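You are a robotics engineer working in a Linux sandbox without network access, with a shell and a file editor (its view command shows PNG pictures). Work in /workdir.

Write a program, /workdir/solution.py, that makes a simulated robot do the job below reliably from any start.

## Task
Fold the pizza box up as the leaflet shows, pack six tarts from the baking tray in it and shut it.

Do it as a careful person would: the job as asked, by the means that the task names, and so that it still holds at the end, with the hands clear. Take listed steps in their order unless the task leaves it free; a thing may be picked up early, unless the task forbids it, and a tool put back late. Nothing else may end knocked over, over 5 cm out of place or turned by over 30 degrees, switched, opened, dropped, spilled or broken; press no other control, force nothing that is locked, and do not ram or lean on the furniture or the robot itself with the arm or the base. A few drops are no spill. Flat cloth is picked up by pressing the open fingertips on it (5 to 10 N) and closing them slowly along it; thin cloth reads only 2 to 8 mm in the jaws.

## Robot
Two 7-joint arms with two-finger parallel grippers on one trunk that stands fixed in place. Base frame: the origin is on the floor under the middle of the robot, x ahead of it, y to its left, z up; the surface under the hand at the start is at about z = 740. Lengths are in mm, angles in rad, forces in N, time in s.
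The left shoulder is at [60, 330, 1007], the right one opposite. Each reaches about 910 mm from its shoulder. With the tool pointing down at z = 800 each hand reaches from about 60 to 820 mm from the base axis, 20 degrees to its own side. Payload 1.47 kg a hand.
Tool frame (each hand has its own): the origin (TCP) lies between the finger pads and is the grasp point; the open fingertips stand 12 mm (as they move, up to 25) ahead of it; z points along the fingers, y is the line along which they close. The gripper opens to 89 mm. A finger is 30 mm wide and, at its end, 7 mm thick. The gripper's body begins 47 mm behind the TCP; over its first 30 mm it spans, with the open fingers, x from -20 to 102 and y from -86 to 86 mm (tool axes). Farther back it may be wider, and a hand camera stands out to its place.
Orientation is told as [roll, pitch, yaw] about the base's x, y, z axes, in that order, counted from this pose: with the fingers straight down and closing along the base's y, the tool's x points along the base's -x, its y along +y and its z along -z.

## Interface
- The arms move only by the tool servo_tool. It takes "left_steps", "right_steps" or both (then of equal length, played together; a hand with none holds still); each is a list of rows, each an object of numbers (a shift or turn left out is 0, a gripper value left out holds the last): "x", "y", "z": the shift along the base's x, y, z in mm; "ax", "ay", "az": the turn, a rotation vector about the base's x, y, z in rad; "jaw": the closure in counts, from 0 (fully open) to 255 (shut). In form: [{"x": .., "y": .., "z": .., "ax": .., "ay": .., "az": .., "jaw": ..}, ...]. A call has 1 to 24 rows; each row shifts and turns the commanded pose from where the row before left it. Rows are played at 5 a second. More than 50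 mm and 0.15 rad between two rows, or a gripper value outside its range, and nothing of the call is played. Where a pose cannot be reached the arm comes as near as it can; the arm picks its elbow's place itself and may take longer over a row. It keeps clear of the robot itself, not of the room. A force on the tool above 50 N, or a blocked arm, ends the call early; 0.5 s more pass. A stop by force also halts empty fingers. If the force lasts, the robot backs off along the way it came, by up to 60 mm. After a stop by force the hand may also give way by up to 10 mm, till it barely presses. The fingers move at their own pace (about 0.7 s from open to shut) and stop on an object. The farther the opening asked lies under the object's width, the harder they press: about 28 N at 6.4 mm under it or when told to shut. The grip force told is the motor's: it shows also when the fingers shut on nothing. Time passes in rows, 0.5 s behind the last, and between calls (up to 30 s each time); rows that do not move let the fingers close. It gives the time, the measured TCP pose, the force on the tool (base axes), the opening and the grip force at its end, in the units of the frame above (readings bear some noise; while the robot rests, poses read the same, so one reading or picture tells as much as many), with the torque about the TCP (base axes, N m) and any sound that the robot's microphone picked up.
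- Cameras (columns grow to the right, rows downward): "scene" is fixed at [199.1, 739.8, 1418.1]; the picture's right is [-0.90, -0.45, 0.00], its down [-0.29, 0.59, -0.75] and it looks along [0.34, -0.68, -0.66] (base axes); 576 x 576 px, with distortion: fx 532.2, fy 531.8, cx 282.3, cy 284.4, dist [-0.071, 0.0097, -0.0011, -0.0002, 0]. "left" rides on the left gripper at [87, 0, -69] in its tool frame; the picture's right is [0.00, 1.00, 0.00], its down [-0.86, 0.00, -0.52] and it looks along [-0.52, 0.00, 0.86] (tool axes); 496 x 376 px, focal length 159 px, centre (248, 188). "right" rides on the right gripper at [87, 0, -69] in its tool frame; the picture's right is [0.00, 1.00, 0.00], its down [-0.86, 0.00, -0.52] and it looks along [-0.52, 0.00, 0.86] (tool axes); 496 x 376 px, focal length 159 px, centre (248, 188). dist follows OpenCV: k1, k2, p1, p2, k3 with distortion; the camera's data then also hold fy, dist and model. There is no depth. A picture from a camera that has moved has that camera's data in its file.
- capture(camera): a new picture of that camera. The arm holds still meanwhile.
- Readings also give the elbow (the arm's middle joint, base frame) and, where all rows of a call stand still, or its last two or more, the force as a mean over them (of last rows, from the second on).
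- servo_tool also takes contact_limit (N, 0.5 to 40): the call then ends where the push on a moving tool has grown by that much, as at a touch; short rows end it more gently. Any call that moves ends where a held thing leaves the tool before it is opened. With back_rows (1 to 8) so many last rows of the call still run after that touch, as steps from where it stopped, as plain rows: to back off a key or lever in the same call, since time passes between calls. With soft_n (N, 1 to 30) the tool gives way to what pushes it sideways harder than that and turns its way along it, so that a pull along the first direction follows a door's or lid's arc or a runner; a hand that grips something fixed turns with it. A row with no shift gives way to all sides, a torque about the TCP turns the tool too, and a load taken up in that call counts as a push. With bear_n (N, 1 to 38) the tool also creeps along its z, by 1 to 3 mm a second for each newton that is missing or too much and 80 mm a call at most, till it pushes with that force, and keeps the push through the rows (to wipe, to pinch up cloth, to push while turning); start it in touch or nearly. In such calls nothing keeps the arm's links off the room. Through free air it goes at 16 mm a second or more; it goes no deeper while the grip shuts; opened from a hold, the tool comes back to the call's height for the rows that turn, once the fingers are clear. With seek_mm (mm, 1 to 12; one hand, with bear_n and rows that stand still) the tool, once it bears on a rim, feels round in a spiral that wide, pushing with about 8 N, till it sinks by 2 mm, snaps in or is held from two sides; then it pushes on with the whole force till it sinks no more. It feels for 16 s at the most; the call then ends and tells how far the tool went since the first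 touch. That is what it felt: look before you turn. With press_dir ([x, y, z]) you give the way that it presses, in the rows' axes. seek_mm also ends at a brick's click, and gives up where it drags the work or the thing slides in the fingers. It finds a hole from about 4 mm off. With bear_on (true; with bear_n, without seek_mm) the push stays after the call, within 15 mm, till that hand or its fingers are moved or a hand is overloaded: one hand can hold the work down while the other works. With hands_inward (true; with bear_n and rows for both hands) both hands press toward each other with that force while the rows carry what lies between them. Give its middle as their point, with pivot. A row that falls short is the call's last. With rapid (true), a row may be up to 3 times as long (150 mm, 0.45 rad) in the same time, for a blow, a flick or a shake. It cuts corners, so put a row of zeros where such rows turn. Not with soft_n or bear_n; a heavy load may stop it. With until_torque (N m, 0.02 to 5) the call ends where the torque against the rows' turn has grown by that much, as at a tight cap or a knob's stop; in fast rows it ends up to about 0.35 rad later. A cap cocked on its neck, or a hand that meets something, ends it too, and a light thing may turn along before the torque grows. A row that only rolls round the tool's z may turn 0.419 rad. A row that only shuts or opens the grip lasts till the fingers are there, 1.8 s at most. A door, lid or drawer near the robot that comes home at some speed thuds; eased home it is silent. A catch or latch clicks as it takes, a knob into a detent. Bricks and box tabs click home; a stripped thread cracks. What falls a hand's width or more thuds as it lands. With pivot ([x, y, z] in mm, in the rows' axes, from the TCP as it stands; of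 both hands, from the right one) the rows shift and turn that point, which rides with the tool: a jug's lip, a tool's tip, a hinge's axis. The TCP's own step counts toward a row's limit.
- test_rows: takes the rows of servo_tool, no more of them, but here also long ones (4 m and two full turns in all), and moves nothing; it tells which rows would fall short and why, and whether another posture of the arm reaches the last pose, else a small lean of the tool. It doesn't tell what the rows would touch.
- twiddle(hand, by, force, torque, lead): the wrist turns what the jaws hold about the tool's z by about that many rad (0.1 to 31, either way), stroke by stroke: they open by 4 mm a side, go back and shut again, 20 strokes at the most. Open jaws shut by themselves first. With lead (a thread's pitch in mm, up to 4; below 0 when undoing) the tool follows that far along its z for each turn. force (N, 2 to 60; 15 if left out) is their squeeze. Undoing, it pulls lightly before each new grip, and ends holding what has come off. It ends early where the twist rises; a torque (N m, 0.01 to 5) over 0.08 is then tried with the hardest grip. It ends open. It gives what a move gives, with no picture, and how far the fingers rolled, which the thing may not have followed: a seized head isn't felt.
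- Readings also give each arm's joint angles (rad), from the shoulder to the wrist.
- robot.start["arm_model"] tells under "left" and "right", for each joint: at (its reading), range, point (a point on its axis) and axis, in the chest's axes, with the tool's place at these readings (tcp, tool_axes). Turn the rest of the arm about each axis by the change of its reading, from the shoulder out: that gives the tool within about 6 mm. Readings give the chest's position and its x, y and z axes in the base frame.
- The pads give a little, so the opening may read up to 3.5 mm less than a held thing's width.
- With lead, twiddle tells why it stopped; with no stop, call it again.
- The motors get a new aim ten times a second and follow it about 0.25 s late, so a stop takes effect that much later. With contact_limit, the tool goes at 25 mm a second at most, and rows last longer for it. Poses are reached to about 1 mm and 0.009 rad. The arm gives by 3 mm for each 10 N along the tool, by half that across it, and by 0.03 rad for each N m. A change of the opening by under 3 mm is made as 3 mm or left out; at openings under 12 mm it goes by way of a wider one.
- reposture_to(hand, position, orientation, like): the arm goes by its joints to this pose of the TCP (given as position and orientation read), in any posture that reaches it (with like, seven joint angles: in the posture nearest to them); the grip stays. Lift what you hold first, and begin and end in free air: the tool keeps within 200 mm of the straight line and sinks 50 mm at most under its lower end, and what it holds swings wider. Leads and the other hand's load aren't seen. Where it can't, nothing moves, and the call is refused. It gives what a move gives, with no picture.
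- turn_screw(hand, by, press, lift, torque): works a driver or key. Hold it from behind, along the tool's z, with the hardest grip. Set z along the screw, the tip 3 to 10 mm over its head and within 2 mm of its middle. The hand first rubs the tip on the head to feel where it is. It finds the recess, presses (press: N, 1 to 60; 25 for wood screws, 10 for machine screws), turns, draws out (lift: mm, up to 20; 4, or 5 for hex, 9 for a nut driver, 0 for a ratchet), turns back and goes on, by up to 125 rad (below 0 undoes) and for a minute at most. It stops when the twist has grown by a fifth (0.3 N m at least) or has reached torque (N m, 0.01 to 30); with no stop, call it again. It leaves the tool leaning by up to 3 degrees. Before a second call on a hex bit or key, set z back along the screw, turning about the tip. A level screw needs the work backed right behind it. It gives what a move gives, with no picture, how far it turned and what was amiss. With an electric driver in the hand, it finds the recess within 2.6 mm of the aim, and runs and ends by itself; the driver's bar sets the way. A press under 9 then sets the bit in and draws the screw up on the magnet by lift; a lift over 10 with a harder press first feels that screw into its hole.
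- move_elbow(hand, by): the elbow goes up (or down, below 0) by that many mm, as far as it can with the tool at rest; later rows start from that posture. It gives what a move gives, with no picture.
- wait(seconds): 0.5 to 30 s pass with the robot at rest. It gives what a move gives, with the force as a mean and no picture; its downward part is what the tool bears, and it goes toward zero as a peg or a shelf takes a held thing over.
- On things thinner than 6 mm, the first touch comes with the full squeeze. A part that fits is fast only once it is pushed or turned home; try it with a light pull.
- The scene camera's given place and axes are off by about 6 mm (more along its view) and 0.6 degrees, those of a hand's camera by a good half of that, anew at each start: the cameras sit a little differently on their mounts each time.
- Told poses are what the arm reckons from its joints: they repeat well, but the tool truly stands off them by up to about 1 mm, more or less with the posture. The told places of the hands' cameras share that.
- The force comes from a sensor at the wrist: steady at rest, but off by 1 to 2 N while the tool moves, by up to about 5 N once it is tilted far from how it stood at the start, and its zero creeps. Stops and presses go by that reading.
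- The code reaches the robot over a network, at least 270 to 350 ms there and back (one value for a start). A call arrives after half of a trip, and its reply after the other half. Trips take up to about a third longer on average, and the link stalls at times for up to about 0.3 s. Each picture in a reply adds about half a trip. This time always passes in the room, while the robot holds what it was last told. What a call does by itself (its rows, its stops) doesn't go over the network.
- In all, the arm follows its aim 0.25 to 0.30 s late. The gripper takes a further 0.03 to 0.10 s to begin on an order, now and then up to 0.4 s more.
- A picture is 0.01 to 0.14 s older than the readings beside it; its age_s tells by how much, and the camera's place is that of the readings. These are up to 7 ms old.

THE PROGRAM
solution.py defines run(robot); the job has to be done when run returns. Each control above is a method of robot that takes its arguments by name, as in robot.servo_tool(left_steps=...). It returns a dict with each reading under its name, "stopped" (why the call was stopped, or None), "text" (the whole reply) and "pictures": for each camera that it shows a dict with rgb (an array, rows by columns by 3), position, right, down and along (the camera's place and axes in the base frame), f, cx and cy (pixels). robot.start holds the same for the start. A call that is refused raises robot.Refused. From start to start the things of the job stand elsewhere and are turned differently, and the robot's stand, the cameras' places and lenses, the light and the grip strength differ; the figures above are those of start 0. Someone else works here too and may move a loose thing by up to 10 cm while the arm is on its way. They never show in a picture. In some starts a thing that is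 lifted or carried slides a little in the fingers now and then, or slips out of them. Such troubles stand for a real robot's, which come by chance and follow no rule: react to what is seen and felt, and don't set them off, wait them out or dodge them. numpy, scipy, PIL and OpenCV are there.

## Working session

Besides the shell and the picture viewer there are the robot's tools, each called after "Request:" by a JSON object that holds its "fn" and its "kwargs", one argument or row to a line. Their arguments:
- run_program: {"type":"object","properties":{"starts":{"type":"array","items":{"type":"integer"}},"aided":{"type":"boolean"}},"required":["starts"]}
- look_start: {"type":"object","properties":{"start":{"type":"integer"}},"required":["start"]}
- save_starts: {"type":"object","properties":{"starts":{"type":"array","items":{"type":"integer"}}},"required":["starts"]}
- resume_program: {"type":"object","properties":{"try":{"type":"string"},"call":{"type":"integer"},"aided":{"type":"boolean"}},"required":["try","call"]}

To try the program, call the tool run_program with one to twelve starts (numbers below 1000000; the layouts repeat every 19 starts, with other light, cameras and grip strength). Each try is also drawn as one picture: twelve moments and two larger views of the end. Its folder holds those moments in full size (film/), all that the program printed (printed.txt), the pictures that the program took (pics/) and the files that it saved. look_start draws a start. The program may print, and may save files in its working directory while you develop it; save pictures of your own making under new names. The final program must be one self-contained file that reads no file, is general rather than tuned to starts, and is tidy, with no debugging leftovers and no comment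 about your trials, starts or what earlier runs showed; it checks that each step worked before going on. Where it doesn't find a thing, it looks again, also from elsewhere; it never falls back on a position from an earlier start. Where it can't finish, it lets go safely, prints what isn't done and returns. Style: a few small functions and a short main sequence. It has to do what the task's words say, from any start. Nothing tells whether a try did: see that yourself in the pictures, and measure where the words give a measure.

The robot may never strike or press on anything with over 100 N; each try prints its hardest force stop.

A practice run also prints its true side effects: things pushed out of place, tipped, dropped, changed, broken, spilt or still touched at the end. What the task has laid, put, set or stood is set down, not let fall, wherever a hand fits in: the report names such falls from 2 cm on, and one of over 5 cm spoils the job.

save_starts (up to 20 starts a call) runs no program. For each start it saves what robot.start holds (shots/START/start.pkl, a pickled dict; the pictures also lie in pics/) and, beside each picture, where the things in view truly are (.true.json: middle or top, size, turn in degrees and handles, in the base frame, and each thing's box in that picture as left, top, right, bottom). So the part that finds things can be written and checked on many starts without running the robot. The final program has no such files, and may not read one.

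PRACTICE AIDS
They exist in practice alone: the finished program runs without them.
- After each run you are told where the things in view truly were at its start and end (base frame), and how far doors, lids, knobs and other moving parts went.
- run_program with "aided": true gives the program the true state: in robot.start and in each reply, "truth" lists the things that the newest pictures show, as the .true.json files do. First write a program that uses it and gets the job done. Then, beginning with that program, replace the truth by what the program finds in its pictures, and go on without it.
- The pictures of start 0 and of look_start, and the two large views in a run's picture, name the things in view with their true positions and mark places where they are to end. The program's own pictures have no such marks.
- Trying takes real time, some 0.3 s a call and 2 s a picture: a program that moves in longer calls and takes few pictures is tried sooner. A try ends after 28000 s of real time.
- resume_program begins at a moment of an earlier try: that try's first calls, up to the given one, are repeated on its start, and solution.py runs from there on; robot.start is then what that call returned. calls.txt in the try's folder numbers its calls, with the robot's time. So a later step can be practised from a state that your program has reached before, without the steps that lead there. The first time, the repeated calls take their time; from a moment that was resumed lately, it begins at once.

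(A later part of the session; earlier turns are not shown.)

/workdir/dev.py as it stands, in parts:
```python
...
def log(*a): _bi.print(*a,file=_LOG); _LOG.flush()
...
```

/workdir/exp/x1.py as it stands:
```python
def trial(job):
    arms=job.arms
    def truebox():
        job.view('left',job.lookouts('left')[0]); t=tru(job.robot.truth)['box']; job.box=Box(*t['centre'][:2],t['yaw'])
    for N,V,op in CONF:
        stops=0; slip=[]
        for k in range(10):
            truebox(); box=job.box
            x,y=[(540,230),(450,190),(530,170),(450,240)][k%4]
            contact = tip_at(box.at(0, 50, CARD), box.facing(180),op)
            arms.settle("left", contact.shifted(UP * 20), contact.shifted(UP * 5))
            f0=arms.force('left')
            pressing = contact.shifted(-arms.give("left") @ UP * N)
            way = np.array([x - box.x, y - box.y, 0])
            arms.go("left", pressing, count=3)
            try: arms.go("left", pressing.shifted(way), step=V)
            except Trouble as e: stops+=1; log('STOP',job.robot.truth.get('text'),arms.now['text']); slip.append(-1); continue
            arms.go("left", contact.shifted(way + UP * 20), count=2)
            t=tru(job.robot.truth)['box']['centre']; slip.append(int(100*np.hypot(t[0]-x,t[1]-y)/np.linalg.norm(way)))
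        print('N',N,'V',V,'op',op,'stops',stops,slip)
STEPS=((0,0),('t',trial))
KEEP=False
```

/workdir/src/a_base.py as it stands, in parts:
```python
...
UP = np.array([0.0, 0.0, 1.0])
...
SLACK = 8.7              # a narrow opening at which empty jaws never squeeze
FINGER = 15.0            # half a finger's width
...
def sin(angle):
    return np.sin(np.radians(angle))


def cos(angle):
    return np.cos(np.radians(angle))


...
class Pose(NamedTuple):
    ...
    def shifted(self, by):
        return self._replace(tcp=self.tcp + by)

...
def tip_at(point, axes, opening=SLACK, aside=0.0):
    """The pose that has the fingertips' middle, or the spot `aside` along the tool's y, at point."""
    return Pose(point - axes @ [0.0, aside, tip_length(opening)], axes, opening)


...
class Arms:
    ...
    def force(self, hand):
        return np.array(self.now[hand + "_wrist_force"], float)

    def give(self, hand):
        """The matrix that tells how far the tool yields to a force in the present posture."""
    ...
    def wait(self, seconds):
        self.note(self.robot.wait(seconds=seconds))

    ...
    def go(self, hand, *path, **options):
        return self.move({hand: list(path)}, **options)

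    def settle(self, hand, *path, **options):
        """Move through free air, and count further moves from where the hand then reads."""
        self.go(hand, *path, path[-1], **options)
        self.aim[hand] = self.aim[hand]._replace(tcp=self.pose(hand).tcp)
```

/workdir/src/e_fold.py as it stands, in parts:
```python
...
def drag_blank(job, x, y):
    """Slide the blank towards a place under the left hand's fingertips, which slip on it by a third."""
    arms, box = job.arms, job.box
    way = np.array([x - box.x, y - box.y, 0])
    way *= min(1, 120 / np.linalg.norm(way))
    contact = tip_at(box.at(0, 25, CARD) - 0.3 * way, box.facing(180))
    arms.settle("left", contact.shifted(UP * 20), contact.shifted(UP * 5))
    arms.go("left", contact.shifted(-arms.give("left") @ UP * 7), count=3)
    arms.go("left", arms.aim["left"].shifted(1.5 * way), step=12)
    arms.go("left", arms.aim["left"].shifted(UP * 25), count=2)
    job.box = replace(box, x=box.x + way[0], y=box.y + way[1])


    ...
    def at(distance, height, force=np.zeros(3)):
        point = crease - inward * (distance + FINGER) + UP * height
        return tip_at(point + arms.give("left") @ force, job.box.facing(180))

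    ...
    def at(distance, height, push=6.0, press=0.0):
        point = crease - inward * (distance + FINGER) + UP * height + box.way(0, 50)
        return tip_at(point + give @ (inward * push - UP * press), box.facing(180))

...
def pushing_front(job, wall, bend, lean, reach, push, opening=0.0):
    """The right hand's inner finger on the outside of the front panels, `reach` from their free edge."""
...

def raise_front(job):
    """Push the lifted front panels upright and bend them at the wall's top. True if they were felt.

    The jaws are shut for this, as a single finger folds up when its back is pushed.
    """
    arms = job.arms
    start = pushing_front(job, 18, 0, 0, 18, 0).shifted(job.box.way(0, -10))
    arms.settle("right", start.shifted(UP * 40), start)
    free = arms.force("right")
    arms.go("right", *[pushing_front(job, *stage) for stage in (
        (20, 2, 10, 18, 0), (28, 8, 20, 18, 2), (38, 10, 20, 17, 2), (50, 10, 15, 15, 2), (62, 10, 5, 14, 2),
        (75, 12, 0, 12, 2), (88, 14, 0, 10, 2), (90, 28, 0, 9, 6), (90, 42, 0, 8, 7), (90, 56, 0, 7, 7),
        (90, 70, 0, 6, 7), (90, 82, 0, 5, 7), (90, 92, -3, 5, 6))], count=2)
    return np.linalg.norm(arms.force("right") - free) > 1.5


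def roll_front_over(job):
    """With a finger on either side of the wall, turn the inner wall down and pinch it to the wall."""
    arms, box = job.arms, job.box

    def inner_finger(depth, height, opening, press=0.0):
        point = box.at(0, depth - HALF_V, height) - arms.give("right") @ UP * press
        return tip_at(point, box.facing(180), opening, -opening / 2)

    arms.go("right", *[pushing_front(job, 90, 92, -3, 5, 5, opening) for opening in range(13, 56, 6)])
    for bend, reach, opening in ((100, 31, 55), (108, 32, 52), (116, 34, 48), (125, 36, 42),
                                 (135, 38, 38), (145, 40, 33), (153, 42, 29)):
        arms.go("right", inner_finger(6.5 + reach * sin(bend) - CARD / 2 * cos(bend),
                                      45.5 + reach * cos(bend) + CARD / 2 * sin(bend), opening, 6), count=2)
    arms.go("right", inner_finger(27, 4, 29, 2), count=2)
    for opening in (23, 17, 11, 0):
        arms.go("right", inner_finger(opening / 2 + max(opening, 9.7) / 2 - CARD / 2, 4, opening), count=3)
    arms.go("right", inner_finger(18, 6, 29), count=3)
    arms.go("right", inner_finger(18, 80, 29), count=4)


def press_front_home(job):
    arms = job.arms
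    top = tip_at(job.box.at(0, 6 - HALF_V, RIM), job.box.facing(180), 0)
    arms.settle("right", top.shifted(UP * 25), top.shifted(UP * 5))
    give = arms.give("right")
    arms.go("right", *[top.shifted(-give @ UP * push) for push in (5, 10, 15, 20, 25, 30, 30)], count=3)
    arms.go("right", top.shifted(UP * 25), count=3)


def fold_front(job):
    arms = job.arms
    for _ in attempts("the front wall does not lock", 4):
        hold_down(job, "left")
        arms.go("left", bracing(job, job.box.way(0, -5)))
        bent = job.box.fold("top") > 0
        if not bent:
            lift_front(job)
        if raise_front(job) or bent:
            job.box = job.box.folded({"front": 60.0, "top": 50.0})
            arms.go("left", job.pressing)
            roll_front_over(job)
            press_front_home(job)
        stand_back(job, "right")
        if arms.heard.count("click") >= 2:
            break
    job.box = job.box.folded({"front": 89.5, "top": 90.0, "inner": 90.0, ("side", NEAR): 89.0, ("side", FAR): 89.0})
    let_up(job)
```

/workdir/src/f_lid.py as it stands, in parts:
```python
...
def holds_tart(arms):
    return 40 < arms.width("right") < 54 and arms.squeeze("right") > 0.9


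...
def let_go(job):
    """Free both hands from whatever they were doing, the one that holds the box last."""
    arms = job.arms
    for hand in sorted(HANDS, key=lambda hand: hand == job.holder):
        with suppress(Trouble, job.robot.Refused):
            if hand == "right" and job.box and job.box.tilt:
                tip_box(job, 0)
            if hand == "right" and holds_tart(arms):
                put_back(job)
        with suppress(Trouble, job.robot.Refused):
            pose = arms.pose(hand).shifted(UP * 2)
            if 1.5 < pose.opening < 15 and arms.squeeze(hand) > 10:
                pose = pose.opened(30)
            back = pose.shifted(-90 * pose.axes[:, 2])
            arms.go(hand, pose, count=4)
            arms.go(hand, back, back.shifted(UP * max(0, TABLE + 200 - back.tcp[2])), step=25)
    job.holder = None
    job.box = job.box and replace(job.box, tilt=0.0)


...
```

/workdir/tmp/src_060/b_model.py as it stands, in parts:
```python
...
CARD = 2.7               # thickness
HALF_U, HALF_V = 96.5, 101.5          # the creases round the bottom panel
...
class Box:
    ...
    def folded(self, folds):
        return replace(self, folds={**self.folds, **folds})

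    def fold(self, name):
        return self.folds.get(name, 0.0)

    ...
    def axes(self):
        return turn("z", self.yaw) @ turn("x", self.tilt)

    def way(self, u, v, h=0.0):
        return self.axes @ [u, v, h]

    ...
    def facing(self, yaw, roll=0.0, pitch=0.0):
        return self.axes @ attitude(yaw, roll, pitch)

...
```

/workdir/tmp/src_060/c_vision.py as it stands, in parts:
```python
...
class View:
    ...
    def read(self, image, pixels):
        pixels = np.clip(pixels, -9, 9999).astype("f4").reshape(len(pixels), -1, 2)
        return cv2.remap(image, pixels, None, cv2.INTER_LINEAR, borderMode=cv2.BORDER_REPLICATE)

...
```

Request:
{"fn": "run_program", "kwargs": {
  "starts": [7,6,0],
  "aided": true
}}

```text
start 7: the program ran to its end; ended at 790 s after 387 calls; force stops 1, the hardest at 52 N; side effects: none; picture: runs/073_start7/film.png
truly, at the start (base frame, mm): pizza box middle [576.0, 196.0, 741.0], turned -3.0 degrees; tart middle [712.0, -80.0, 754.0], turned -157.0 degrees; pizza box inside top [576.0, 198.0, 743.0], turned -3.0 degrees; tart middle [628.0, -79.0, 754.0], turned 89.0 degrees; tart middle [796.0, -81.0, 754.0], turned -43.0 degrees; tart middle [711.0, -163.0, 754.0], turned -100.0 degrees; tart middle [795.0, -164.0, 754.0], turned 14.0 degrees; tart middle [627.0, -162.0, 754.0], turned 146.0 degrees; pizza box left side middle [457.0, 203.0, 741.0], turned to 0.0 degrees (shut 90.0, open 0.0); pizza box left front ear middle [449.0, 77.0, 741.0], turned to -0.0 degrees (shut 90.0, open 0.0); pizza box left back ear middle [465.0, 327.0, 741.0], turned to 0.0 degrees (shut 90.0, open 0.0); rinse arm middle [705.0, -310.0, 762.0], turned 0.0 degrees; pizza box inner wall middle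 [565.0, 21.0, 741.0], turned to 0.0 degrees (shut 90.0, open 0.0); baking tray middle [711.0, -121.0, 744.0], turned 89.0 degrees; wash nozzle middle [595.0, -465.0, 764.0], turned -90.0 degrees; pizza box front wall middle [568.0, 72.0, 741.0], turned to -0.0 degrees (shut 90.0, open 0.0)
truly, at the end (base frame, mm): pizza box middle [504.0, 215.0, 741.0], turned -13.0 degrees; tart middle [712.0, -80.0, 754.0], turned -157.0 degrees; pizza box inside top [505.0, 216.0, 743.0], turned -13.0 degrees; tart middle [628.0, -79.0, 754.0], turned 89.0 degrees; tart middle [796.0, -81.0, 754.0], turned -43.0 degrees; tart middle [711.0, -163.0, 754.0], turned -100.0 degrees; tart middle [795.0, -164.0, 754.0], turned 14.0 degrees; tart middle [627.0, -162.0, 754.0], turned 146.0 degrees; pizza box left back ear middle [458.0, 327.0, 764.0], turned to 88.3 degrees (shut 90.0, open 0.0); pizza box right back ear middle [596.0, 295.0, 764.0], turned to 88.5 degrees (shut 90.0, open 0.0); pizza box back wall middle [533.0, 336.0, 742.0], turned to 0.2 degrees (shut 90.0, open 0.0); pizza box left side middle [410.0, 237.0, 764.0], turned to 89.8 degrees (shut 90.0, open 0.0); pizza box right side middle [598.0, 193.0, 764.0], turned to 89.7 degrees (shut 90.0, open 0.0); pizza box inner wall middle [468.0, 61.0, 777.0], turned to -1.5 degrees (shut 90.0, open 0.0); pizza box lid middle [560.0, 452.0, 742.0], turned to -0.2 degrees (shut 90.0, open 0.0); pizza box wall top middle [471.0, 72.0, 754.0], turned to 53.4 degrees (shut 90.0, open 0.0)
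truly, parts that move: pizza box left side turns from 90 (shut) to 0 (open) degrees: 0 at the start, 0 to 152.3 on the way, 89.8 at the end; pizza box left front ear turns from 90 (shut) to 0 (open) degrees: -0 at the start, -51.4 to 150.5 on the way, 87.3 at the end; pizza box left back ear turns from 90 (shut) to 0 (open) degrees: 0 at the start, -51.3 to 151.5 on the way, 88.3 at the end; pizza box inner wall turns from 90 (shut) to 0 (open) degrees: 0 at the start, -2.9 to 12.8 on the way, -1.5 at the end; pizza box front wall turns from 90 (shut) to 0 (open) degrees: -0 at the start, -0.1 to 90.6 on the way, 12.5 at the end; pizza box wall top turns from 90 (shut) to 0 (open) degrees: 0 at the start, 0 to 121.6 on the way, 53.4 at the end; pizza box right front ear turns from 90 (shut) to 0 (open) degrees: -0 at the start, -73.6 to 152.7 on the way, 89.5 at the end; pizza box back wall turns from 90 (shut) to 0 (open) degrees: -0 at the start, -0 to 0.2 on the way, 0.2 at the end
Letting go: a move was stopped: stopped in row 2 (right hand): the force on the tool passed its limit at 52 N (t
Letting go: the front wall does not lock
Letting go: the front wall does not lock

start 6: the program ran to its end; ended at 190 s after 90 calls; force stops 3, the hardest at 50 N; side effects: none; picture: runs/073_start6/film.png
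truly, at the start (base frame, mm): pizza box middle [474.0, 272.0, 742.0], turned 39.0 degrees; tart middle [678.0, 34.0, 754.0], turned -37.0 degrees; pizza box inside top [473.0, 273.0, 743.0], turned 39.0 degrees; tart middle [511.0, 20.0, 754.0], turned 95.0 degrees; tart middle [602.0, -55.0, 754.0], turned -94.0 degrees; tart middle [518.0, -63.0, 754.0], turned 152.0 degrees; tart middle [595.0, 27.0, 754.0], turned -151.0 degrees; tart middle [686.0, -48.0, 754.0], turned 20.0 degrees; rinse arm middle [605.0, -210.0, 762.0], turned 0.0 degrees; pizza box left side middle [381.0, 196.0, 742.0], turned to 0.0 degrees (shut 90.0, open 0.0); baking tray middle [598.0, -14.0, 744.0], turned 95.0 degrees; pizza box left back ear middle [303.0, 292.0, 742.0], turned to 0.0 degrees (shut 90.0, open 0.0); wash arm middle [605.0, -285.0, 764.0], turned 0.0 degrees; pizza box back wall middle [395.0, 368.0, 741.0], turned to -0.0 degrees (shut 90.0, open 0.0); pizza box left front ear middle [462.0, 99.0, 742.0], turned to 0.0 degrees (shut 90.0, open 0.0); pizza box front wall middle [552.0, 176.0, 741.0], turned to -0.0 degrees (shut 90.0, open 0.0)
truly, at the end (base frame, mm): pizza box middle [421.0, 327.0, 741.0], turned -4.0 degrees; tart middle [678.0, 34.0, 754.0], turned -37.0 degrees; pizza box inside top [421.0, 328.0, 743.0], turned -4.0 degrees; tart middle [511.0, 20.0, 754.0], turned 95.0 degrees; tart middle [602.0, -55.0, 754.0], turned -94.0 degrees; tart middle [518.0, -63.0, 754.0], turned 152.0 degrees; tart middle [595.0, 27.0, 754.0], turned -151.0 degrees; tart middle [686.0, -48.0, 754.0], turned 20.0 degrees; pizza box left side middle [302.0, 335.0, 742.0], turned to 0.3 degrees (shut 90.0, open 0.0); pizza box back wall middle [429.0,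 451.0, 742.0], turned to 0.1 degrees (shut 90.0, open 0.0); pizza box left back ear middle [311.0, 458.0, 742.0], turned to 0.5 degrees (shut 90.0, open 0.0); pizza box right side middle [539.0, 318.0, 742.0], turned to 0.1 degrees (shut 90.0, open 0.0); pizza box front wall middle [412.0, 203.0, 742.0], turned to 0.0 degrees (shut 90.0, open 0.0); pizza box right back ear middle [548.0, 442.0, 742.0], turned to 0.5 degrees (shut 90.0, open 0.0); pizza box left front ear middle [293.0, 209.0, 742.0], turned to 0.2 degrees (shut 90.0, open 0.0); pizza box wall top middle [410.0, 177.0, 742.0], turned to 0.0 degrees (shut 90.0, open 0.0)
truly, parts that move: pizza box left side turns from 90 (shut) to 0 (open) degrees: 0 at the start, 0 to 0.4 on the way, 0.3 at the end; pizza box left back ear turns from 90 (shut) to 0 (open) degrees: 0 at the start, 0 to 0.5 on the way, 0.5 at the end; pizza box back wall turns from 90 (shut) to 0 (open) degrees: -0 at the start, -0 to 0.1 on the way, 0.1 at the end; pizza box left front ear turns from 90 (shut) to 0 (open) degrees: 0 at the start, 0 to 0.3 on the way, 0.2 at the end; pizza box front wall turns from 90 (shut) to 0 (open) degrees: -0 at the start, -0 to 0.2 on the way, 0 at the end; pizza box inner wall turns from 90 (shut) to 0 (open) degrees: 0 at the start, 0 to 0 on the way, 0 at the end; pizza box wall top turns from 90 (shut) to 0 (open) degrees: -0 at the start, -0 to -0 on the way, 0 at the end; pizza box right front ear turns from 90 (shut) to 0 (open) degrees: -0 at the start, -0 to 0.3 on the way, 0.3 at the end
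Letting go: a move was stopped: stopped in row 4 (left hand): the force on the tool passed its limit at 50 N (th
Letting go: a move was stopped: stopped in row 4 (left hand): the force on the tool passed its limit at 50 N (th
Letting go: a move was stopped: stopped in row 3 (left hand): the force on the tool passed its limit at 50 N (th

start 0: the program ran to its end; ended at 376 s after 160 calls; force stops 1, the hardest at 51 N; side effects: pizza box is still touched; pizza box inner is still touched; picture: runs/073_start0/film.png
truly, at the start (base frame, mm): pizza box middle [590.0, 131.0, 741.0], turned 0.0 degrees; tart middle [659.0, -205.0, 754.0], turned 14.0 degrees; pizza box inside top [590.0, 132.0, 743.0], turned 0.0 degrees; tart middle [661.0, -122.0, 754.0], turned -43.0 degrees; tart middle [493.0, -118.0, 754.0], turned 89.0 degrees; tart middle [577.0, -120.0, 754.0], turned -157.0 degrees; tart middle [491.0, -201.0, 754.0], turned 146.0 degrees; tart middle [575.0, -203.0, 754.0], turned -100.0 degrees; pizza box left side middle [471.0, 130.0, 741.0], turned to 0.0 degrees (shut 90.0, open 0.0); baking tray middle [576.0, -162.0, 744.0], turned 89.0 degrees; pizza box left front ear middle [472.0, 3.0, 741.0], turned to -0.0 degrees (shut 90.0, open 0.0); pizza box left back ear middle [471.0, 254.0, 741.0], turned to 0.0 degrees (shut 90.0, open 0.0); rinse arm middle [655.0, -360.0, 762.0], turned 0.0 degrees; wash nozzle middle [545.0, -515.0, 764.0], turned -90.0 degrees; wash arm middle [655.0, -435.0, 764.0], turned 0.0 degrees; pizza box front wall middle [591.0, 6.0, 741.0], turned to -0.0 degrees (shut 90.0, open 0.0)
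truly, at the end (base frame, mm): pizza box middle [448.0, 177.0, 741.0], turned -14.0 degrees; pizza box inside top [448.0, 178.0, 743.0], turned -14.0 degrees; tart middle [661.0, -122.0, 754.0], turned -43.0 degrees; tart middle [493.0, -118.0, 754.0], turned 89.0 degrees; tart middle [577.0, -120.0, 754.0], turned -157.0 degrees; tart middle [491.0, -201.0, 754.0], turned 146.0 degrees; pizza box inner wall middle [421.0, 68.0, 780.0], turned to 4.5 degrees (shut 90.0, open 0.0); pizza box wall top middle [416.0, 45.0, 769.0], turned to 115.2 degrees (shut 90.0, open 0.0); pizza box front wall middle [419.0, 60.0, 755.0], turned to 35.4 degrees (shut 90.0, open 0.0); pizza box left front ear middle [359.0, 98.0, 764.0], turned to 91.9 degrees (shut 90.0, open 0.0); pizza box right front ear middle [491.0, 66.0, 764.0], turned to 91.3 degrees (shut 90.0, open 0.0); pizza box left side middle [354.0, 200.0, 764.0], turned to 89.7 degrees (shut 90.0, open 0.0); pizza box right side middle [542.0, 153.0, 764.0], turned to 90.1 degrees (shut 90.0, open 0.0); pizza box left back ear middle [403.0, 290.0, 764.0], turned to 88.1 degrees (shut 90.0, open 0.0); pizza box right back ear middle [541.0, 255.0, 764.0], turned to 89.4 degrees (shut 90.0, open 0.0); pizza box back wall middle [478.0, 297.0, 742.0], turned to 0.1 degrees (shut 90.0, open 0.0)
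truly, parts that move: pizza box left side turns from 90 (shut) to 0 (open) degrees: 0 at the start, 0 to 152.2 on the way, 89.7 at the end; pizza box left front ear turns from 90 (shut) to 0 (open) degrees: -0 at the start, -51 to 151.5 on the way, 91.9 at the end; pizza box left back ear turns from 90 (shut) to 0 (open) degrees: 0 at the start, -51 to 150.7 on the way, 88.1 at the end; pizza box front wall turns from 90 (shut) to 0 (open) degrees: -0 at the start, -0 to 90.6 on the way, 35.4 at the end; pizza box inner wall turns from 90 (shut) to 0 (open) degrees: 0 at the start, 0 to 12.8 on the way, 4.5 at the end; pizza box wall top turns from 90 (shut) to 0 (open) degrees: 0 at the start, 0 to 121.3 on the way, 115.2 at the end; pizza box right front ear turns from 90 (shut) to 0 (open) degrees: -0 at the start, -75.1 to 151.4 on the way, 91.3 at the end; pizza box back wall turns from 90 (shut) to 0 (open) degrees: -0 at the start, -0 to 0.2 on the way, 0.1 at the end
Letting go: a move was stopped: stopped in row 2 (right hand): the force on the tool passed its limit at 51 N (t
```

```bash
cd /workdir && ./lg 073 7 | awk '/=== STEP 3/,0' | head -60
```

```text
=== STEP 3 fold and lock the front wall call 132
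133  R 438,114,889 F0,0,0 w8.0    
134 cap right    
   MEAS right 503.6,212.4,y-13.8  err 0.6 -0.6 0.2  q0.73
135  L 507,240,770 F2,5,36 w8.3    
136  R 452,-1,768 F0,0,0 w35.8    
137  R 452,-1,764 F0,-1,4 w35.8    
138  R 453,5,764 F0,-5,4 w35.8    
139  R 461,49,820 F-1,-1,-2 w35.8    FW=52 IW=6 WT=8
140  R 463,56,826 F-1,-2,-1 w35.8    FW=59
141  R 444,-26,825 F0,0,0 w35.8    IW=1 WT=1
142  R 454,8,776 F0,0,0 w0.0    FW=27
143  R 487,150,818 F-1,-2,4 w0.0    FW=91 IW=13 LF=90 WT=70
144  R 487,152,812 F0,-1,4 w0.0    WT=79
145  L 507,240,770 F1,-0,34 w8.3    IW=11
146  R 481,125,809 F0,-1,4 w56.0    FW=42 IW=6 LF=88 WT=88
147  R 481,122,802 F-1,-2,5 w56.3    FW=34 WT=104
148  R 481,124,800 F-1,-3,8 w53.8 g3.2    LS=90 WT=113
149  R 482,124,800 F-6,-10,17 w51.5 g9.0    IW=4 LF=91 RF=92 WT=116
150  R 482,123,800 F-13,-18,30 w47.4 g14.4    FW=36 IW=0 LF=103 RF=103 WT=119
151  R 482,124,800 F-15,-20,37 w44.2 g16.6    IW=-3 LF=110 RF=110 WT=122 box=504,214,741,y-13,t0
152  R 483,123,804 F-4,-5,12 w35.5 STOP row 2 (right): force on tool passed its lim   FW=41 IW=4 LF=102 RF=102 WT=114 box=504,216,742,y-13,t0
PRINT Letting go: a move was stopped: stopped in row 2 (right hand): the force on the tool passed its limit at 52 N (the readings are from after the stop); the commanded pose 
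153  R 483,124,803 F0,-1,3 w42.2 g0.6    FW=37 LF=88 RF=90 WT=112 box=505,216,741,y-13,t0
154  R 484,128,936 F0,0,0 w41.9 g0.1    IW=2
155  L 508,242,771 F2,1,2 w8.0    
156  L 521,304,938 F1,0,2 w8.0    FW=46 WT=70
157  R 435,23,891 F0,0,0 w8.3    
158  L 494,348,888 F0,0,0 w8.0    
159 cap left    
   MEAS left 505.4,215.5,y-13.2  err 0.4 -0.5 -0.2  q0.95
160  L 511,241,775 F1,0,2 w8.0    
161  L 509,242,770 F-1,0,28 w8.0    
162  L 509,242,770 F2,0,34 w8.0    
163  R 440,117,887 F0,0,0 w8.3    
164 cap right    
   MEAS right 505.5,215.2,y-13.4  err 0.5 -0.8 -0.4  q0.68
165  L 509,242,770 F3,5,33 w9.0    
166  R 455,10,773 F0,0,1 w0.0    
167  R 488,152,815 F0,0,0 w0.0    
168  R 489,153,808 F0,0,0 w0.0    
169  L 509,242,770 F2,0,34 w9.0    
170  R 483,126,806 F0,1,0 w55.7    FW=38 IW=0 WT=56
171  R 483,124,798 F1,0,1 w55.7    FW=34
172  R 482,126,792 F0,0,1 w51.5 g0.1    
173  R 483,128,788 F0,0,1 w48.3 g0.1    FW=32
174  R 483,130,783 F0,0,1 w42.2 g0.1    
175  R 483,129,777 F1,0,1 w38.4    FW=29
176  R 483,128,773 F1,0,2 w33.3    FW=26
177  R 483,127,771 F0,1,6 w28.5    FW=24
178  R 483,129,770 F-1,0,7 w28.5    
179  R 483,127,769 F0,1,3 w22.4    
180  R 483,124,769 F1,2,3 w17.3    WT=54
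181  R 482,121,768 F0,2,2 w11.2    WT=52
182  R 483,119,768 F1,1,2 w0.0    FW=26
183  R 482,120,770 F-0,2,2 w29.1    FW=23
184  R 483,119,843 F0,0,0 w28.8    FW=37 IW=-2 WT=55
185  R 483,122,815 F0,0,0 w0.0    
186  R 476,113,787 F0,0,1 w0.0    
187  R 483,121,837 F0,0,0 w0.0    
```

```bash
cd /workdir && ./lg 073 0 | awk '/=== STEP 3/,0' | head -60; ./lg 073 6 | grep -n -B6 -A3 STOP | head -70
```

```text
=== STEP 3 fold and lock the front wall call 138
139  R 381,79,889 F0,0,0 w7.9    
140 cap right    
   MEAS right 447.8,176.5,y-13.9  err 0.8 0.5 0.1  q0.78
141  L 451,201,769 F-1,6,35 w7.9    
142  R 396,-36,768 F0,0,0 w36.0    
143  R 396,-36,764 F-1,-2,3 w36.0    
144  R 397,-30,764 F-2,-4,5 w36.0    
145  R 406,12,819 F-1,-2,-2 w36.0    FW=51 IW=6 WT=8 box=448,176,741,y-14,t0
146  R 408,19,825 F-1,-2,-2 w36.0    FW=58 WT=6
147  R 388,-62,823 F0,0,0 w36.0    IW=1 WT=1
148  R 398,-27,776 F0,0,0 w0.0    FW=26
149  R 431,113,818 F-1,-2,3 w0.0    FW=91 IW=13 WT=69
150  R 432,116,811 F-1,-2,4 w0.0    WT=80
151  L 451,201,769 F-1,2,34 w7.9    IW=11
152  R 426,90,810 F-1,-1,4 w56.0    FW=38 IW=7 WT=89
153  R 425,87,803 F-1,-1,4 w56.0    FW=28 WT=106
154  R 425,88,799 F-2,-3,7 w53.3 g2.4    LS=90 WT=116
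155  R 425,88,799 F-6,-9,17 w50.8 g8.2    IW=5 LF=91 WT=118
156  R 425,88,799 F-10,-18,29 w47.5 g14.0    FW=31 IW=1 LF=104 RF=104 WT=121
157  R 425,89,801 F-2,-1,3 w53.3 g2.9 STOP row 2 (right): force on tool passed its lim   IW=5 LF=92 RF=92 WT=112
PRINT Letting go: a move was stopped: stopped in row 2 (right hand): the force on the tool passed its limit at 51 N (the readings are from after the stop); the commanded pose 
=== FAIL   File "solution.py", line 1275, in let_go
    put_back(job)
    ~~~~~~~~^^^^^
  File "solution.py", line 1261, in put_back
    high = source.shifted(UP * 60)
           ^^^^^^^^^^^^^^
AttributeError: 'NoneType' object has no attribute 'shifted'

158 cap left    FW=35 WT=115 box=448,177,741,y-14,t0
159 cap right    
160 cap scene    
25-20  L 642,337,805 F0,0,0 w9.2    
26-21  L 362,439,890 F0,0,0 w8.8    
27-22 cap left    
28-   MEAS left 452.3,347.4,y27.2  err -0.7 3.4 0.2  q0.89
29-23  L 422,367,773 F0,0,0 w9.2    
30-24  L 421,368,768 F-2,0,9 w8.8    box=453,344,741,y27,t0
31:25  L 449,369,768 F0,0,2 w9.2 STOP row 4 (left): force on tool passed its limi   box=468,347,741,y27,t0
32-PRINT Letting go: a move was stopped: stopped in row 4 (left hand): the force on the tool passed its limit at 50 N (the readings are from after the stop); the commanded pose i
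33-26  L 449,370,770 F0,0,0 w8.8    
34-27  L 449,370,940 F0,0,0 w8.8    
--
59-49  L 599,264,804 F0,0,0 w8.8    
60-50  L 359,442,890 F0,0,0 w8.8    
61-51 cap left    
62-   MEAS left 419.3,325.6,y10.8  err 0.3 0.6 -0.2  q0.95
63-52  L 385,351,773 F0,0,0 w9.2    
64-53  L 384,350,768 F-2,1,7 w8.8    box=419,325,741,y11,t0
65:54  L 410,350,768 F-1,0,0 w8.8 STOP row 4 (left): force on tool passed its limi   box=440,327,741,y11,t0
66-PRINT Letting go: a move was stopped: stopped in row 4 (left hand): the force on the tool passed its limit at 50 N (the readings are from after the stop); the commanded pose i
67-55  L 410,350,770 F0,0,0 w8.8    
68-56  L 410,350,940 F0,0,0 w8.8    
--
93-78  L 568,219,804 F0,0,0 w8.8    
94-79  L 383,454,890 F0,0,0 w8.8    
95-80 cap left    
96-   MEAS left 409.9,327.1,y-4.3  err -0.1 0.1 -0.3  q0.92
97-81  L 380,354,773 F0,0,0 w9.2    
98-82  L 379,354,768 F-2,1,8 w8.8    box=410,327,741,y-4,t0
99:83  L 394,353,768 F-0,0,1 w8.8 STOP row 3 (left): force on tool passed its limi   box=421,327,741,y-4,t0
100-PRINT Letting go: a move was stopped: stopped in row 3 (left hand): the force on the tool passed its limit at 50 N (the readings are from after the stop); the commanded pose i
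101-84  L 395,353,770 F0,0,0 w8.8    
102-85  L 394,353,939 F0,0,0 w8.8    
```

```bash
cd /workdir && ./lg 072 7 | head -70; cat tmp/x1.py | head -60; ls -t tmp/*.py | head
```

```text
/workdir/runs/072_start7
=== STEP 3 x call 164
165  R 419,116,890 F0,0,0 w9.0    T(712,-80,754) T(628,-79,754) T(796,-81,754) T(711,-163,754) T(795,-164,754) T(627,-162,754) LB=88 LF=88 LS=86 RB=88 RF=89 RS=89 box=481,216,
166 cap right    
   MEAS right 481.4,215.5,y-12.0  err 0.4 -0.5 -0.0  q0.75
167  L 484,241,770 F-1,7,39 w8.0    
168  R 437,0,768 F0,0,0 w35.5    
169  R 437,0,764 F0,-1,4 w35.5    
170  R 437,6,764 F-0,-6,6 w35.8    box=481,215,741,y-12,t0
171  R 445,50,819 F0,-1,-1 w35.5    FW=53 IW=6 WT=7
172  R 447,56,825 F0,-1,-1 w35.5    FW=58
173  R 429,-25,824 F0,0,0 w35.5    IW=1 WT=1
GO
174  R 438,11,775 F0,0,0 w0.0    FW=27
175  R 439,20,779 F0,0,0 w0.0    
176  R 442,28,795 F0,-1,0 w0.0    FW=36
177  R 443,39,810 F0,-1,-1 w0.0    FW=45 IW=3 WT=3
178  R 446,53,826 F0,-1,-1 w0.0    FW=55 WT=5
179  R 450,71,838 F0,-1,0 w0.0    FW=66 IW=5
180  R 455,94,847 F-1,-1,0 w0.0    FW=80
181  R 459,114,850 F0,-2,0 w0.0    FW=91 IW=7 WT=8
182  R 462,127,849 F0,-4,2 w0.0    IW=12 WT=15
183  R 463,136,844 F0,-4,2 w0.0    WT=27
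184  R 465,142,837 F1,-4,3 w0.0    LF=92 WT=40
185  R 466,149,827 F0,-3,3 w0.0    RF=91 WT=56
186  R 467,152,819 F0,-2,4 w0.0    LF=95 WT=68
187  R 467,154,812 F0,-1,4 w0.0    IW=10 LS=88 WT=80
188  L 484,241,770 F1,0,36 w8.3    
189  R 462,128,808 F1,2,3 w55.0    FW=82 LF=89 RF=89 WT=92
190  R 462,126,803 F1,3,6 w55.7    IW=14 LS=90
191  R 462,127,799 F0,1,7 w51.8 g1.0    IW=23 WT=90
192  R 462,130,794 F0,1,6 w48.6 g1.3    FW=84 IW=35 WT=86
193  R 462,130,786 F1,1,3 w41.9 g0.4    FW=88 WT=96
194  R 462,130,781 F0,1,4 w38.4    IW=39
195  R 462,130,775 F0,0,1 w34.6 STOP row 2 (right): held thing left tool; comman   IW=47
196  L 484,240,770 F0,-1,37 w8.0 R 462,129,774 F1,2,3 w34.6    IW=50
197  R 461,127,770 F1,1,3 w28.2    IW=57
198  R 461,127,768 F0,0,3 w28.5    
199  R 461,126,768 F-2,1,1 w25.9    IW=62
200  R 461,124,768 F-0,4,-1 w21.8    IW=80 WT=84
201  R 460,121,768 F-1,3,-1 w15.7    IW=99 WT=73
202  R 460,118,769 F-4,-2,3 w9.3    FW=90 IW=109 WT=71
203  R 461,119,770 F0,0,0 w28.5    IW=102 WT=77
204  R 460,118,844 F0,0,0 w28.5    
205  R 461,121,816 F0,0,0 w0.0    IW=100
206  R 461,121,811 F2,0,29 w0.0  click, click  IW=85 WT=94
207  R 461,123,837 F0,0,0 w0.0    
=== DONE 207 {'LS': 90, 'LB': 88, 'RS': 89, 'RB': 88, 'LF': 89, 'RF': 89, 'box': '481,215,741,y-12,t0', 'IW': 85, 'WT': 94, 'FW': 90}
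_move=Arms.move
def slow(self,paths,**k):
    n=len(next(iter(paths.values()),[]))
    if n<10: return _move(self,paths,**k)
    for i in range(n): r=_move(self,{h:[p[i]] for h,p in paths.items()},**k)
    return r
def exp(job):
    hold_down(job,'left'); job.arms.go("left", bracing(job, job.box.way(0, -5))); 
    lift_front(job); Arms.move=slow; log('GO')
    raise_front(job); job.arms.go("left", job.pressing); roll_front_over(job); Arms.move=_move; press_front_home(job)
STEPS=STEPS[:3]+(('x',exp),)
tmp/x1.py
tmp/t1.py
tmp/k2.py
tmp/k1.py
tmp/l1.py
tmp/t4.py
tmp/t3.py
tmp/t2.py
tmp/r.py
tmp/fitc.py
```

```bash
cd /workdir && python3 - <<'E'
import re
p='src/e_fold.py'; s=open(p).read()
s=s.replace('''    """Slide the blank towards a place under the left hand's fingertips, which slip on it by a third."""
''','''    """Slide the blank towards a place under the left hand's trailing fingertips, which slip by a third."""
''')
s=s.replace('''    contact = tip_at(box.at(0, 25, CARD) - 0.3 * way, box.facing(180))
''','''    axes = Rotation.from_rotvec(0.3 * np.cross(UP, way) / np.linalg.norm(way)).as_matrix() @ box.facing(180)
    lowest = np.abs(axes[2, :2]) @ [FINGER, SLACK / 2 + 7]
    contact = tip_at(box.at(0, 25, CARD + lowest) - 0.3 * way, axes)
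''')
a=s.index('def raise_front'); b=s.index('def press_front_home')
s=s[:a]+'''def raise_front(job):
    """Push the lifted front panels upright and bend them at the wall's top. True if they were felt.

    The jaws are shut for this, as a single finger folds up when its back is pushed.
    """
    arms, bent = job.arms, job.box.fold("top")
    start = pushing_front(job, 5 if bent else 18, bent, 0, 18, 0).shifted(job.box.way(0, -10))
    arms.settle("right", start.shifted(UP * 40), start)
    free = arms.force("right")
    arms.go("right", *[pushing_front(job, wall, max(bend, bent), *finger) for wall, bend, *finger in (
        (20, 2, 10, 18, 0), (28, 8, 20, 18, 2), (38, 10, 20, 18, 2), (50, 10, 15, 18, 2), (62, 10, 5, 18, 2),
        (75, 12, 0, 18, 2), (88, 14, 0, 18, 2), (90, 28, 0, 18, 6), (90, 42, 0, 17, 7), (90, 56, 0, 16, 7),
        (90, 70, -4, 15, 7), (90, 80, -8, 14, 7), (90, 88, -12, 13, 6))], count=2)
    arms.wait(3)
    return np.linalg.norm(arms.force("right") - free) > 1.5


def roll_front_over(job):
    """With a finger on either side of the wall, turn the inner wall down and pinch it to the wall."""
    arms, box = job.arms, job.box

    def inner_finger(depth, height, opening, press=0.0, lean=0.0):
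        point = box.at(0, depth - HALF_V, height) - arms.give("right") @ UP * press
        return tip_at(point, box.facing(180, lean), opening, -opening / 2)

    arms.go("right", *[pushing_front(job, 90, 88, -12, 8 - opening / 20, 6, opening) for opening in range(13, 62, 4)])
    arms.go("right", pushing_front(job, 90, 92, 8, 5, 5, 61), count=4)
    for bend, reach, opening, lean in ((100, 31, 53, 8), (108, 32, 50, 6), (116, 34, 47, 4), (125, 36, 42, 2),
                                       (135, 38, 38, 0), (145, 40, 33, 0), (153, 42, 29, 0)):
        arms.go("right", inner_finger(6.5 + reach * sin(bend) - CARD / 2 * cos(bend),
                                      45.5 + reach * cos(bend) + CARD / 2 * sin(bend), opening, 6, lean), count=2)
    arms.go("right", inner_finger(27, 4, 29, 2), count=2)
    for opening in (23, 17, 11, 0):
        arms.go("right", inner_finger(opening / 2 + max(opening, 9.7) / 2 - CARD / 2, 4, opening), count=3)
    arms.go("right", inner_finger(18, 6, 29), count=3)
    arms.go("right", inner_finger(18, 80, 29), count=4)


'''+s[b:]
s=s.replace('job.box.folded({"front": 60.0, "top": 50.0})','job.box.folded({"front": 45.0, "top": 55.0})')
open(p,'w').write(s)
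p='src/f_lid.py'; s=open(p).read()
s=s.replace('if hand == "right" and holds_tart(arms):','if hand == "right" and job.source and holds_tart(arms):')
open(p,'w').write(s)
E
./mk "RESUME=('073_start7',3)" "STOP=4"
```

```text
(no output)
```

Request:
{"fn": "resume_program", "kwargs": {
  "try": "073_start7",
  "call": 132,
  "aided": true
}}

```text
start 7: the program ran to its end; ended at 385 s after 35 calls; force stops 0; side effects: none; picture: runs/074_start7/film.png
truly, at the start (base frame, mm): pizza box middle [576.0, 196.0, 741.0], turned -3.0 degrees; tart middle [712.0, -80.0, 754.0], turned -157.0 degrees; pizza box inside top [576.0, 198.0, 743.0], turned -3.0 degrees; tart middle [628.0, -79.0, 754.0], turned 89.0 degrees; tart middle [796.0, -81.0, 754.0], turned -43.0 degrees; tart middle [711.0, -163.0, 754.0], turned -100.0 degrees; tart middle [795.0, -164.0, 754.0], turned 14.0 degrees; tart middle [627.0, -162.0, 754.0], turned 146.0 degrees; pizza box left side middle [457.0, 203.0, 741.0], turned to 0.0 degrees (shut 90.0, open 0.0); pizza box left front ear middle [449.0, 77.0, 741.0], turned to -0.0 degrees (shut 90.0, open 0.0); pizza box left back ear middle [465.0, 327.0, 741.0], turned to 0.0 degrees (shut 90.0, open 0.0); rinse arm middle [705.0, -310.0, 762.0], turned 0.0 degrees; pizza box inner wall middle [565.0, 21.0, 741.0], turned to 0.0 degrees (shut 90.0, open 0.0); baking tray middle [711.0, -121.0, 744.0], turned 89.0 degrees; wash nozzle middle [595.0, -465.0, 764.0], turned -90.0 degrees; pizza box front wall middle [568.0, 72.0, 741.0], turned to -0.0 degrees (shut 90.0, open 0.0)
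truly, at the end (base frame, mm): pizza box middle [503.0, 213.0, 741.0], turned -14.0 degrees; tart middle [712.0, -80.0, 754.0], turned -157.0 degrees; pizza box inside top [503.0, 215.0, 743.0], turned -14.0 degrees; tart middle [628.0, -79.0, 754.0], turned 89.0 degrees; tart middle [796.0, -81.0, 754.0], turned -43.0 degrees; tart middle [711.0, -163.0, 754.0], turned -100.0 degrees; tart middle [795.0, -164.0, 754.0], turned 14.0 degrees; tart middle [627.0, -162.0, 754.0], turned 146.0 degrees; pizza box wall top middle [479.0, 117.0, 786.0], turned to 93.9 degrees (shut 90.0, open 0.0); pizza box front wall middle [479.0, 114.0, 764.0], turned to 89.4 degrees (shut 90.0, open 0.0); pizza box inner wall middle [480.0, 121.0, 764.0], turned to 85.2 degrees (shut 90.0, open 0.0); pizza box left side middle [409.0, 236.0, 764.0], turned to 90.1 degrees (shut 90.0, open 0.0); pizza box left back ear middle [457.0, 326.0, 764.0], turned to 88.6 degrees (shut 90.0, open 0.0); pizza box right back ear middle [595.0, 292.0, 764.0], turned to 88.8 degrees (shut 90.0, open 0.0); pizza box right side middle [596.0, 190.0, 764.0], turned to 90.2 degrees (shut 90.0, open 0.0); pizza box left front ear middle [413.0, 133.0, 764.0], turned to 89.6 degrees (shut 90.0, open 0.0)
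truly, parts that move: pizza box left side turns from 90 (shut) to 0 (open) degrees: 0 at the start, 0 to 152.3 on the way, 90.1 at the end; pizza box left front ear turns from 90 (shut) to 0 (open) degrees: -0 at the start, -51.4 to 150.5 on the way, 89.6 at the end; pizza box left back ear turns from 90 (shut) to 0 (open) degrees: 0 at the start, -51.3 to 151.5 on the way, 88.6 at the end; pizza box inner wall turns from 90 (shut) to 0 (open) degrees: 0 at the start, 0 to 110 on the way, 85.2 at the end; pizza box front wall turns from 90 (shut) to 0 (open) degrees: -0 at the start, -0 to 90.7 on the way, 89.4 at the end; pizza box wall top turns from 90 (shut) to 0 (open) degrees: 0 at the start, 0 to 97.9 on the way, 93.9 at the end; pizza box right front ear turns from 90 (shut) to 0 (open) degrees: -0 at the start, -73.6 to 152.7 on the way, 89.6 at the end; pizza box back wall turns from 90 (shut) to 0 (open) degrees: -0 at the start, -0 to 0.2 on the way, 0.2 at the end
```

```bash
cd /workdir && ./lg - | cut -c1-130 | tail -n +11 | head -50
```

```text
140  R 463,56,825 F-1,-2,-1 w35.8    FW=59
141  R 444,-26,825 F0,0,0 w35.8    IW=1 WT=1
142  R 453,8,775 F0,0,0 w0.0    FW=26
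143  R 486,143,819 F1,-3,4 w0.0    FW=91 IW=12 LF=92 RF=92 WT=66
144  R 487,147,815 F-1,-2,4 w0.0    WT=75
145 wait    IW=10
146  L 507,239,770 F1,0,34 w8.3    WT=77
147  R 481,125,816 F0,1,3 w60.8    IW=8 LF=90 RF=90 WT=83
148  R 480,118,800 F1,0,3 w60.8    WT=89
149  R 480,119,797 F1,-1,4 w53.1 g0.8    FW=88 IW=10 LS=90 WT=96
150  R 481,122,795 F0,0,6 w50.9 g1.1    IW=13 WT=98
151  R 482,125,792 F0,1,6 w47.4 g1.7    IW=20
152  R 482,128,788 F1,1,6 w43.2 g0.8    IW=29
153  R 482,128,782 F1,2,5 w38.7    IW=38
154  R 482,127,776 F1,2,4 w33.3    IW=48
155  R 481,125,770 F2,2,3 w29.4    IW=57
156  R 481,126,768 F0,3,2 w29.4    IW=55
157  R 481,124,768 F-2,2,-0 w25.9    IW=61
158  R 481,122,768 F-1,3,-1 w21.8    IW=79 WT=85
159  R 480,119,769 F-1,4,-1 w16.0    IW=98 WT=73
160  R 479,117,768 F-3,1,1 w9.3    FW=90 IW=110 WT=70
161  R 481,117,770 F0,0,0 w29.1    IW=101 WT=78
162  R 481,116,844 F0,0,0 w29.1    
163  R 481,119,817 F0,0,0 w0.0    
164  R 480,119,811 F2,0,29 w0.0  click, click  IW=85 WT=94
165  R 481,120,836 F0,0,0 w0.0    
166  R 436,23,894 F0,0,0 w9.9    
167  L 507,240,899 F1,0,1 w8.0    
=== DONE 167 {'LS': 90, 'LB': 89, 'RB': 89, 'RS': 89, 'LF': 90, 'RF': 90, 'box': '503,213,741,y-14,t0', 'IW': 85, 'WT': 94, 'FW': 
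```

```bash
cd /workdir && ./mk && cat > sm <<'E'
#!/bin/bash
# sm [run] : summary of all starts of a run
r=${1:-$(ls /workdir/runs | tail -1 | cut -c1-3)}
for d in $(ls -d /workdir/runs/${r}_*); do echo "## $d $(grep -o '=== STEP [0-9].*call [0-9]*' $d/log.txt | awk '{printf "%s@%s ",$3,$NF}')"; grep -E 'PRINT|=== (FAIL|DONE)|passed its|Error|blocked' $d/log.txt | cut -c1-${W:-150}; done
E
chmod +x sm
```

```text
(no output)
```

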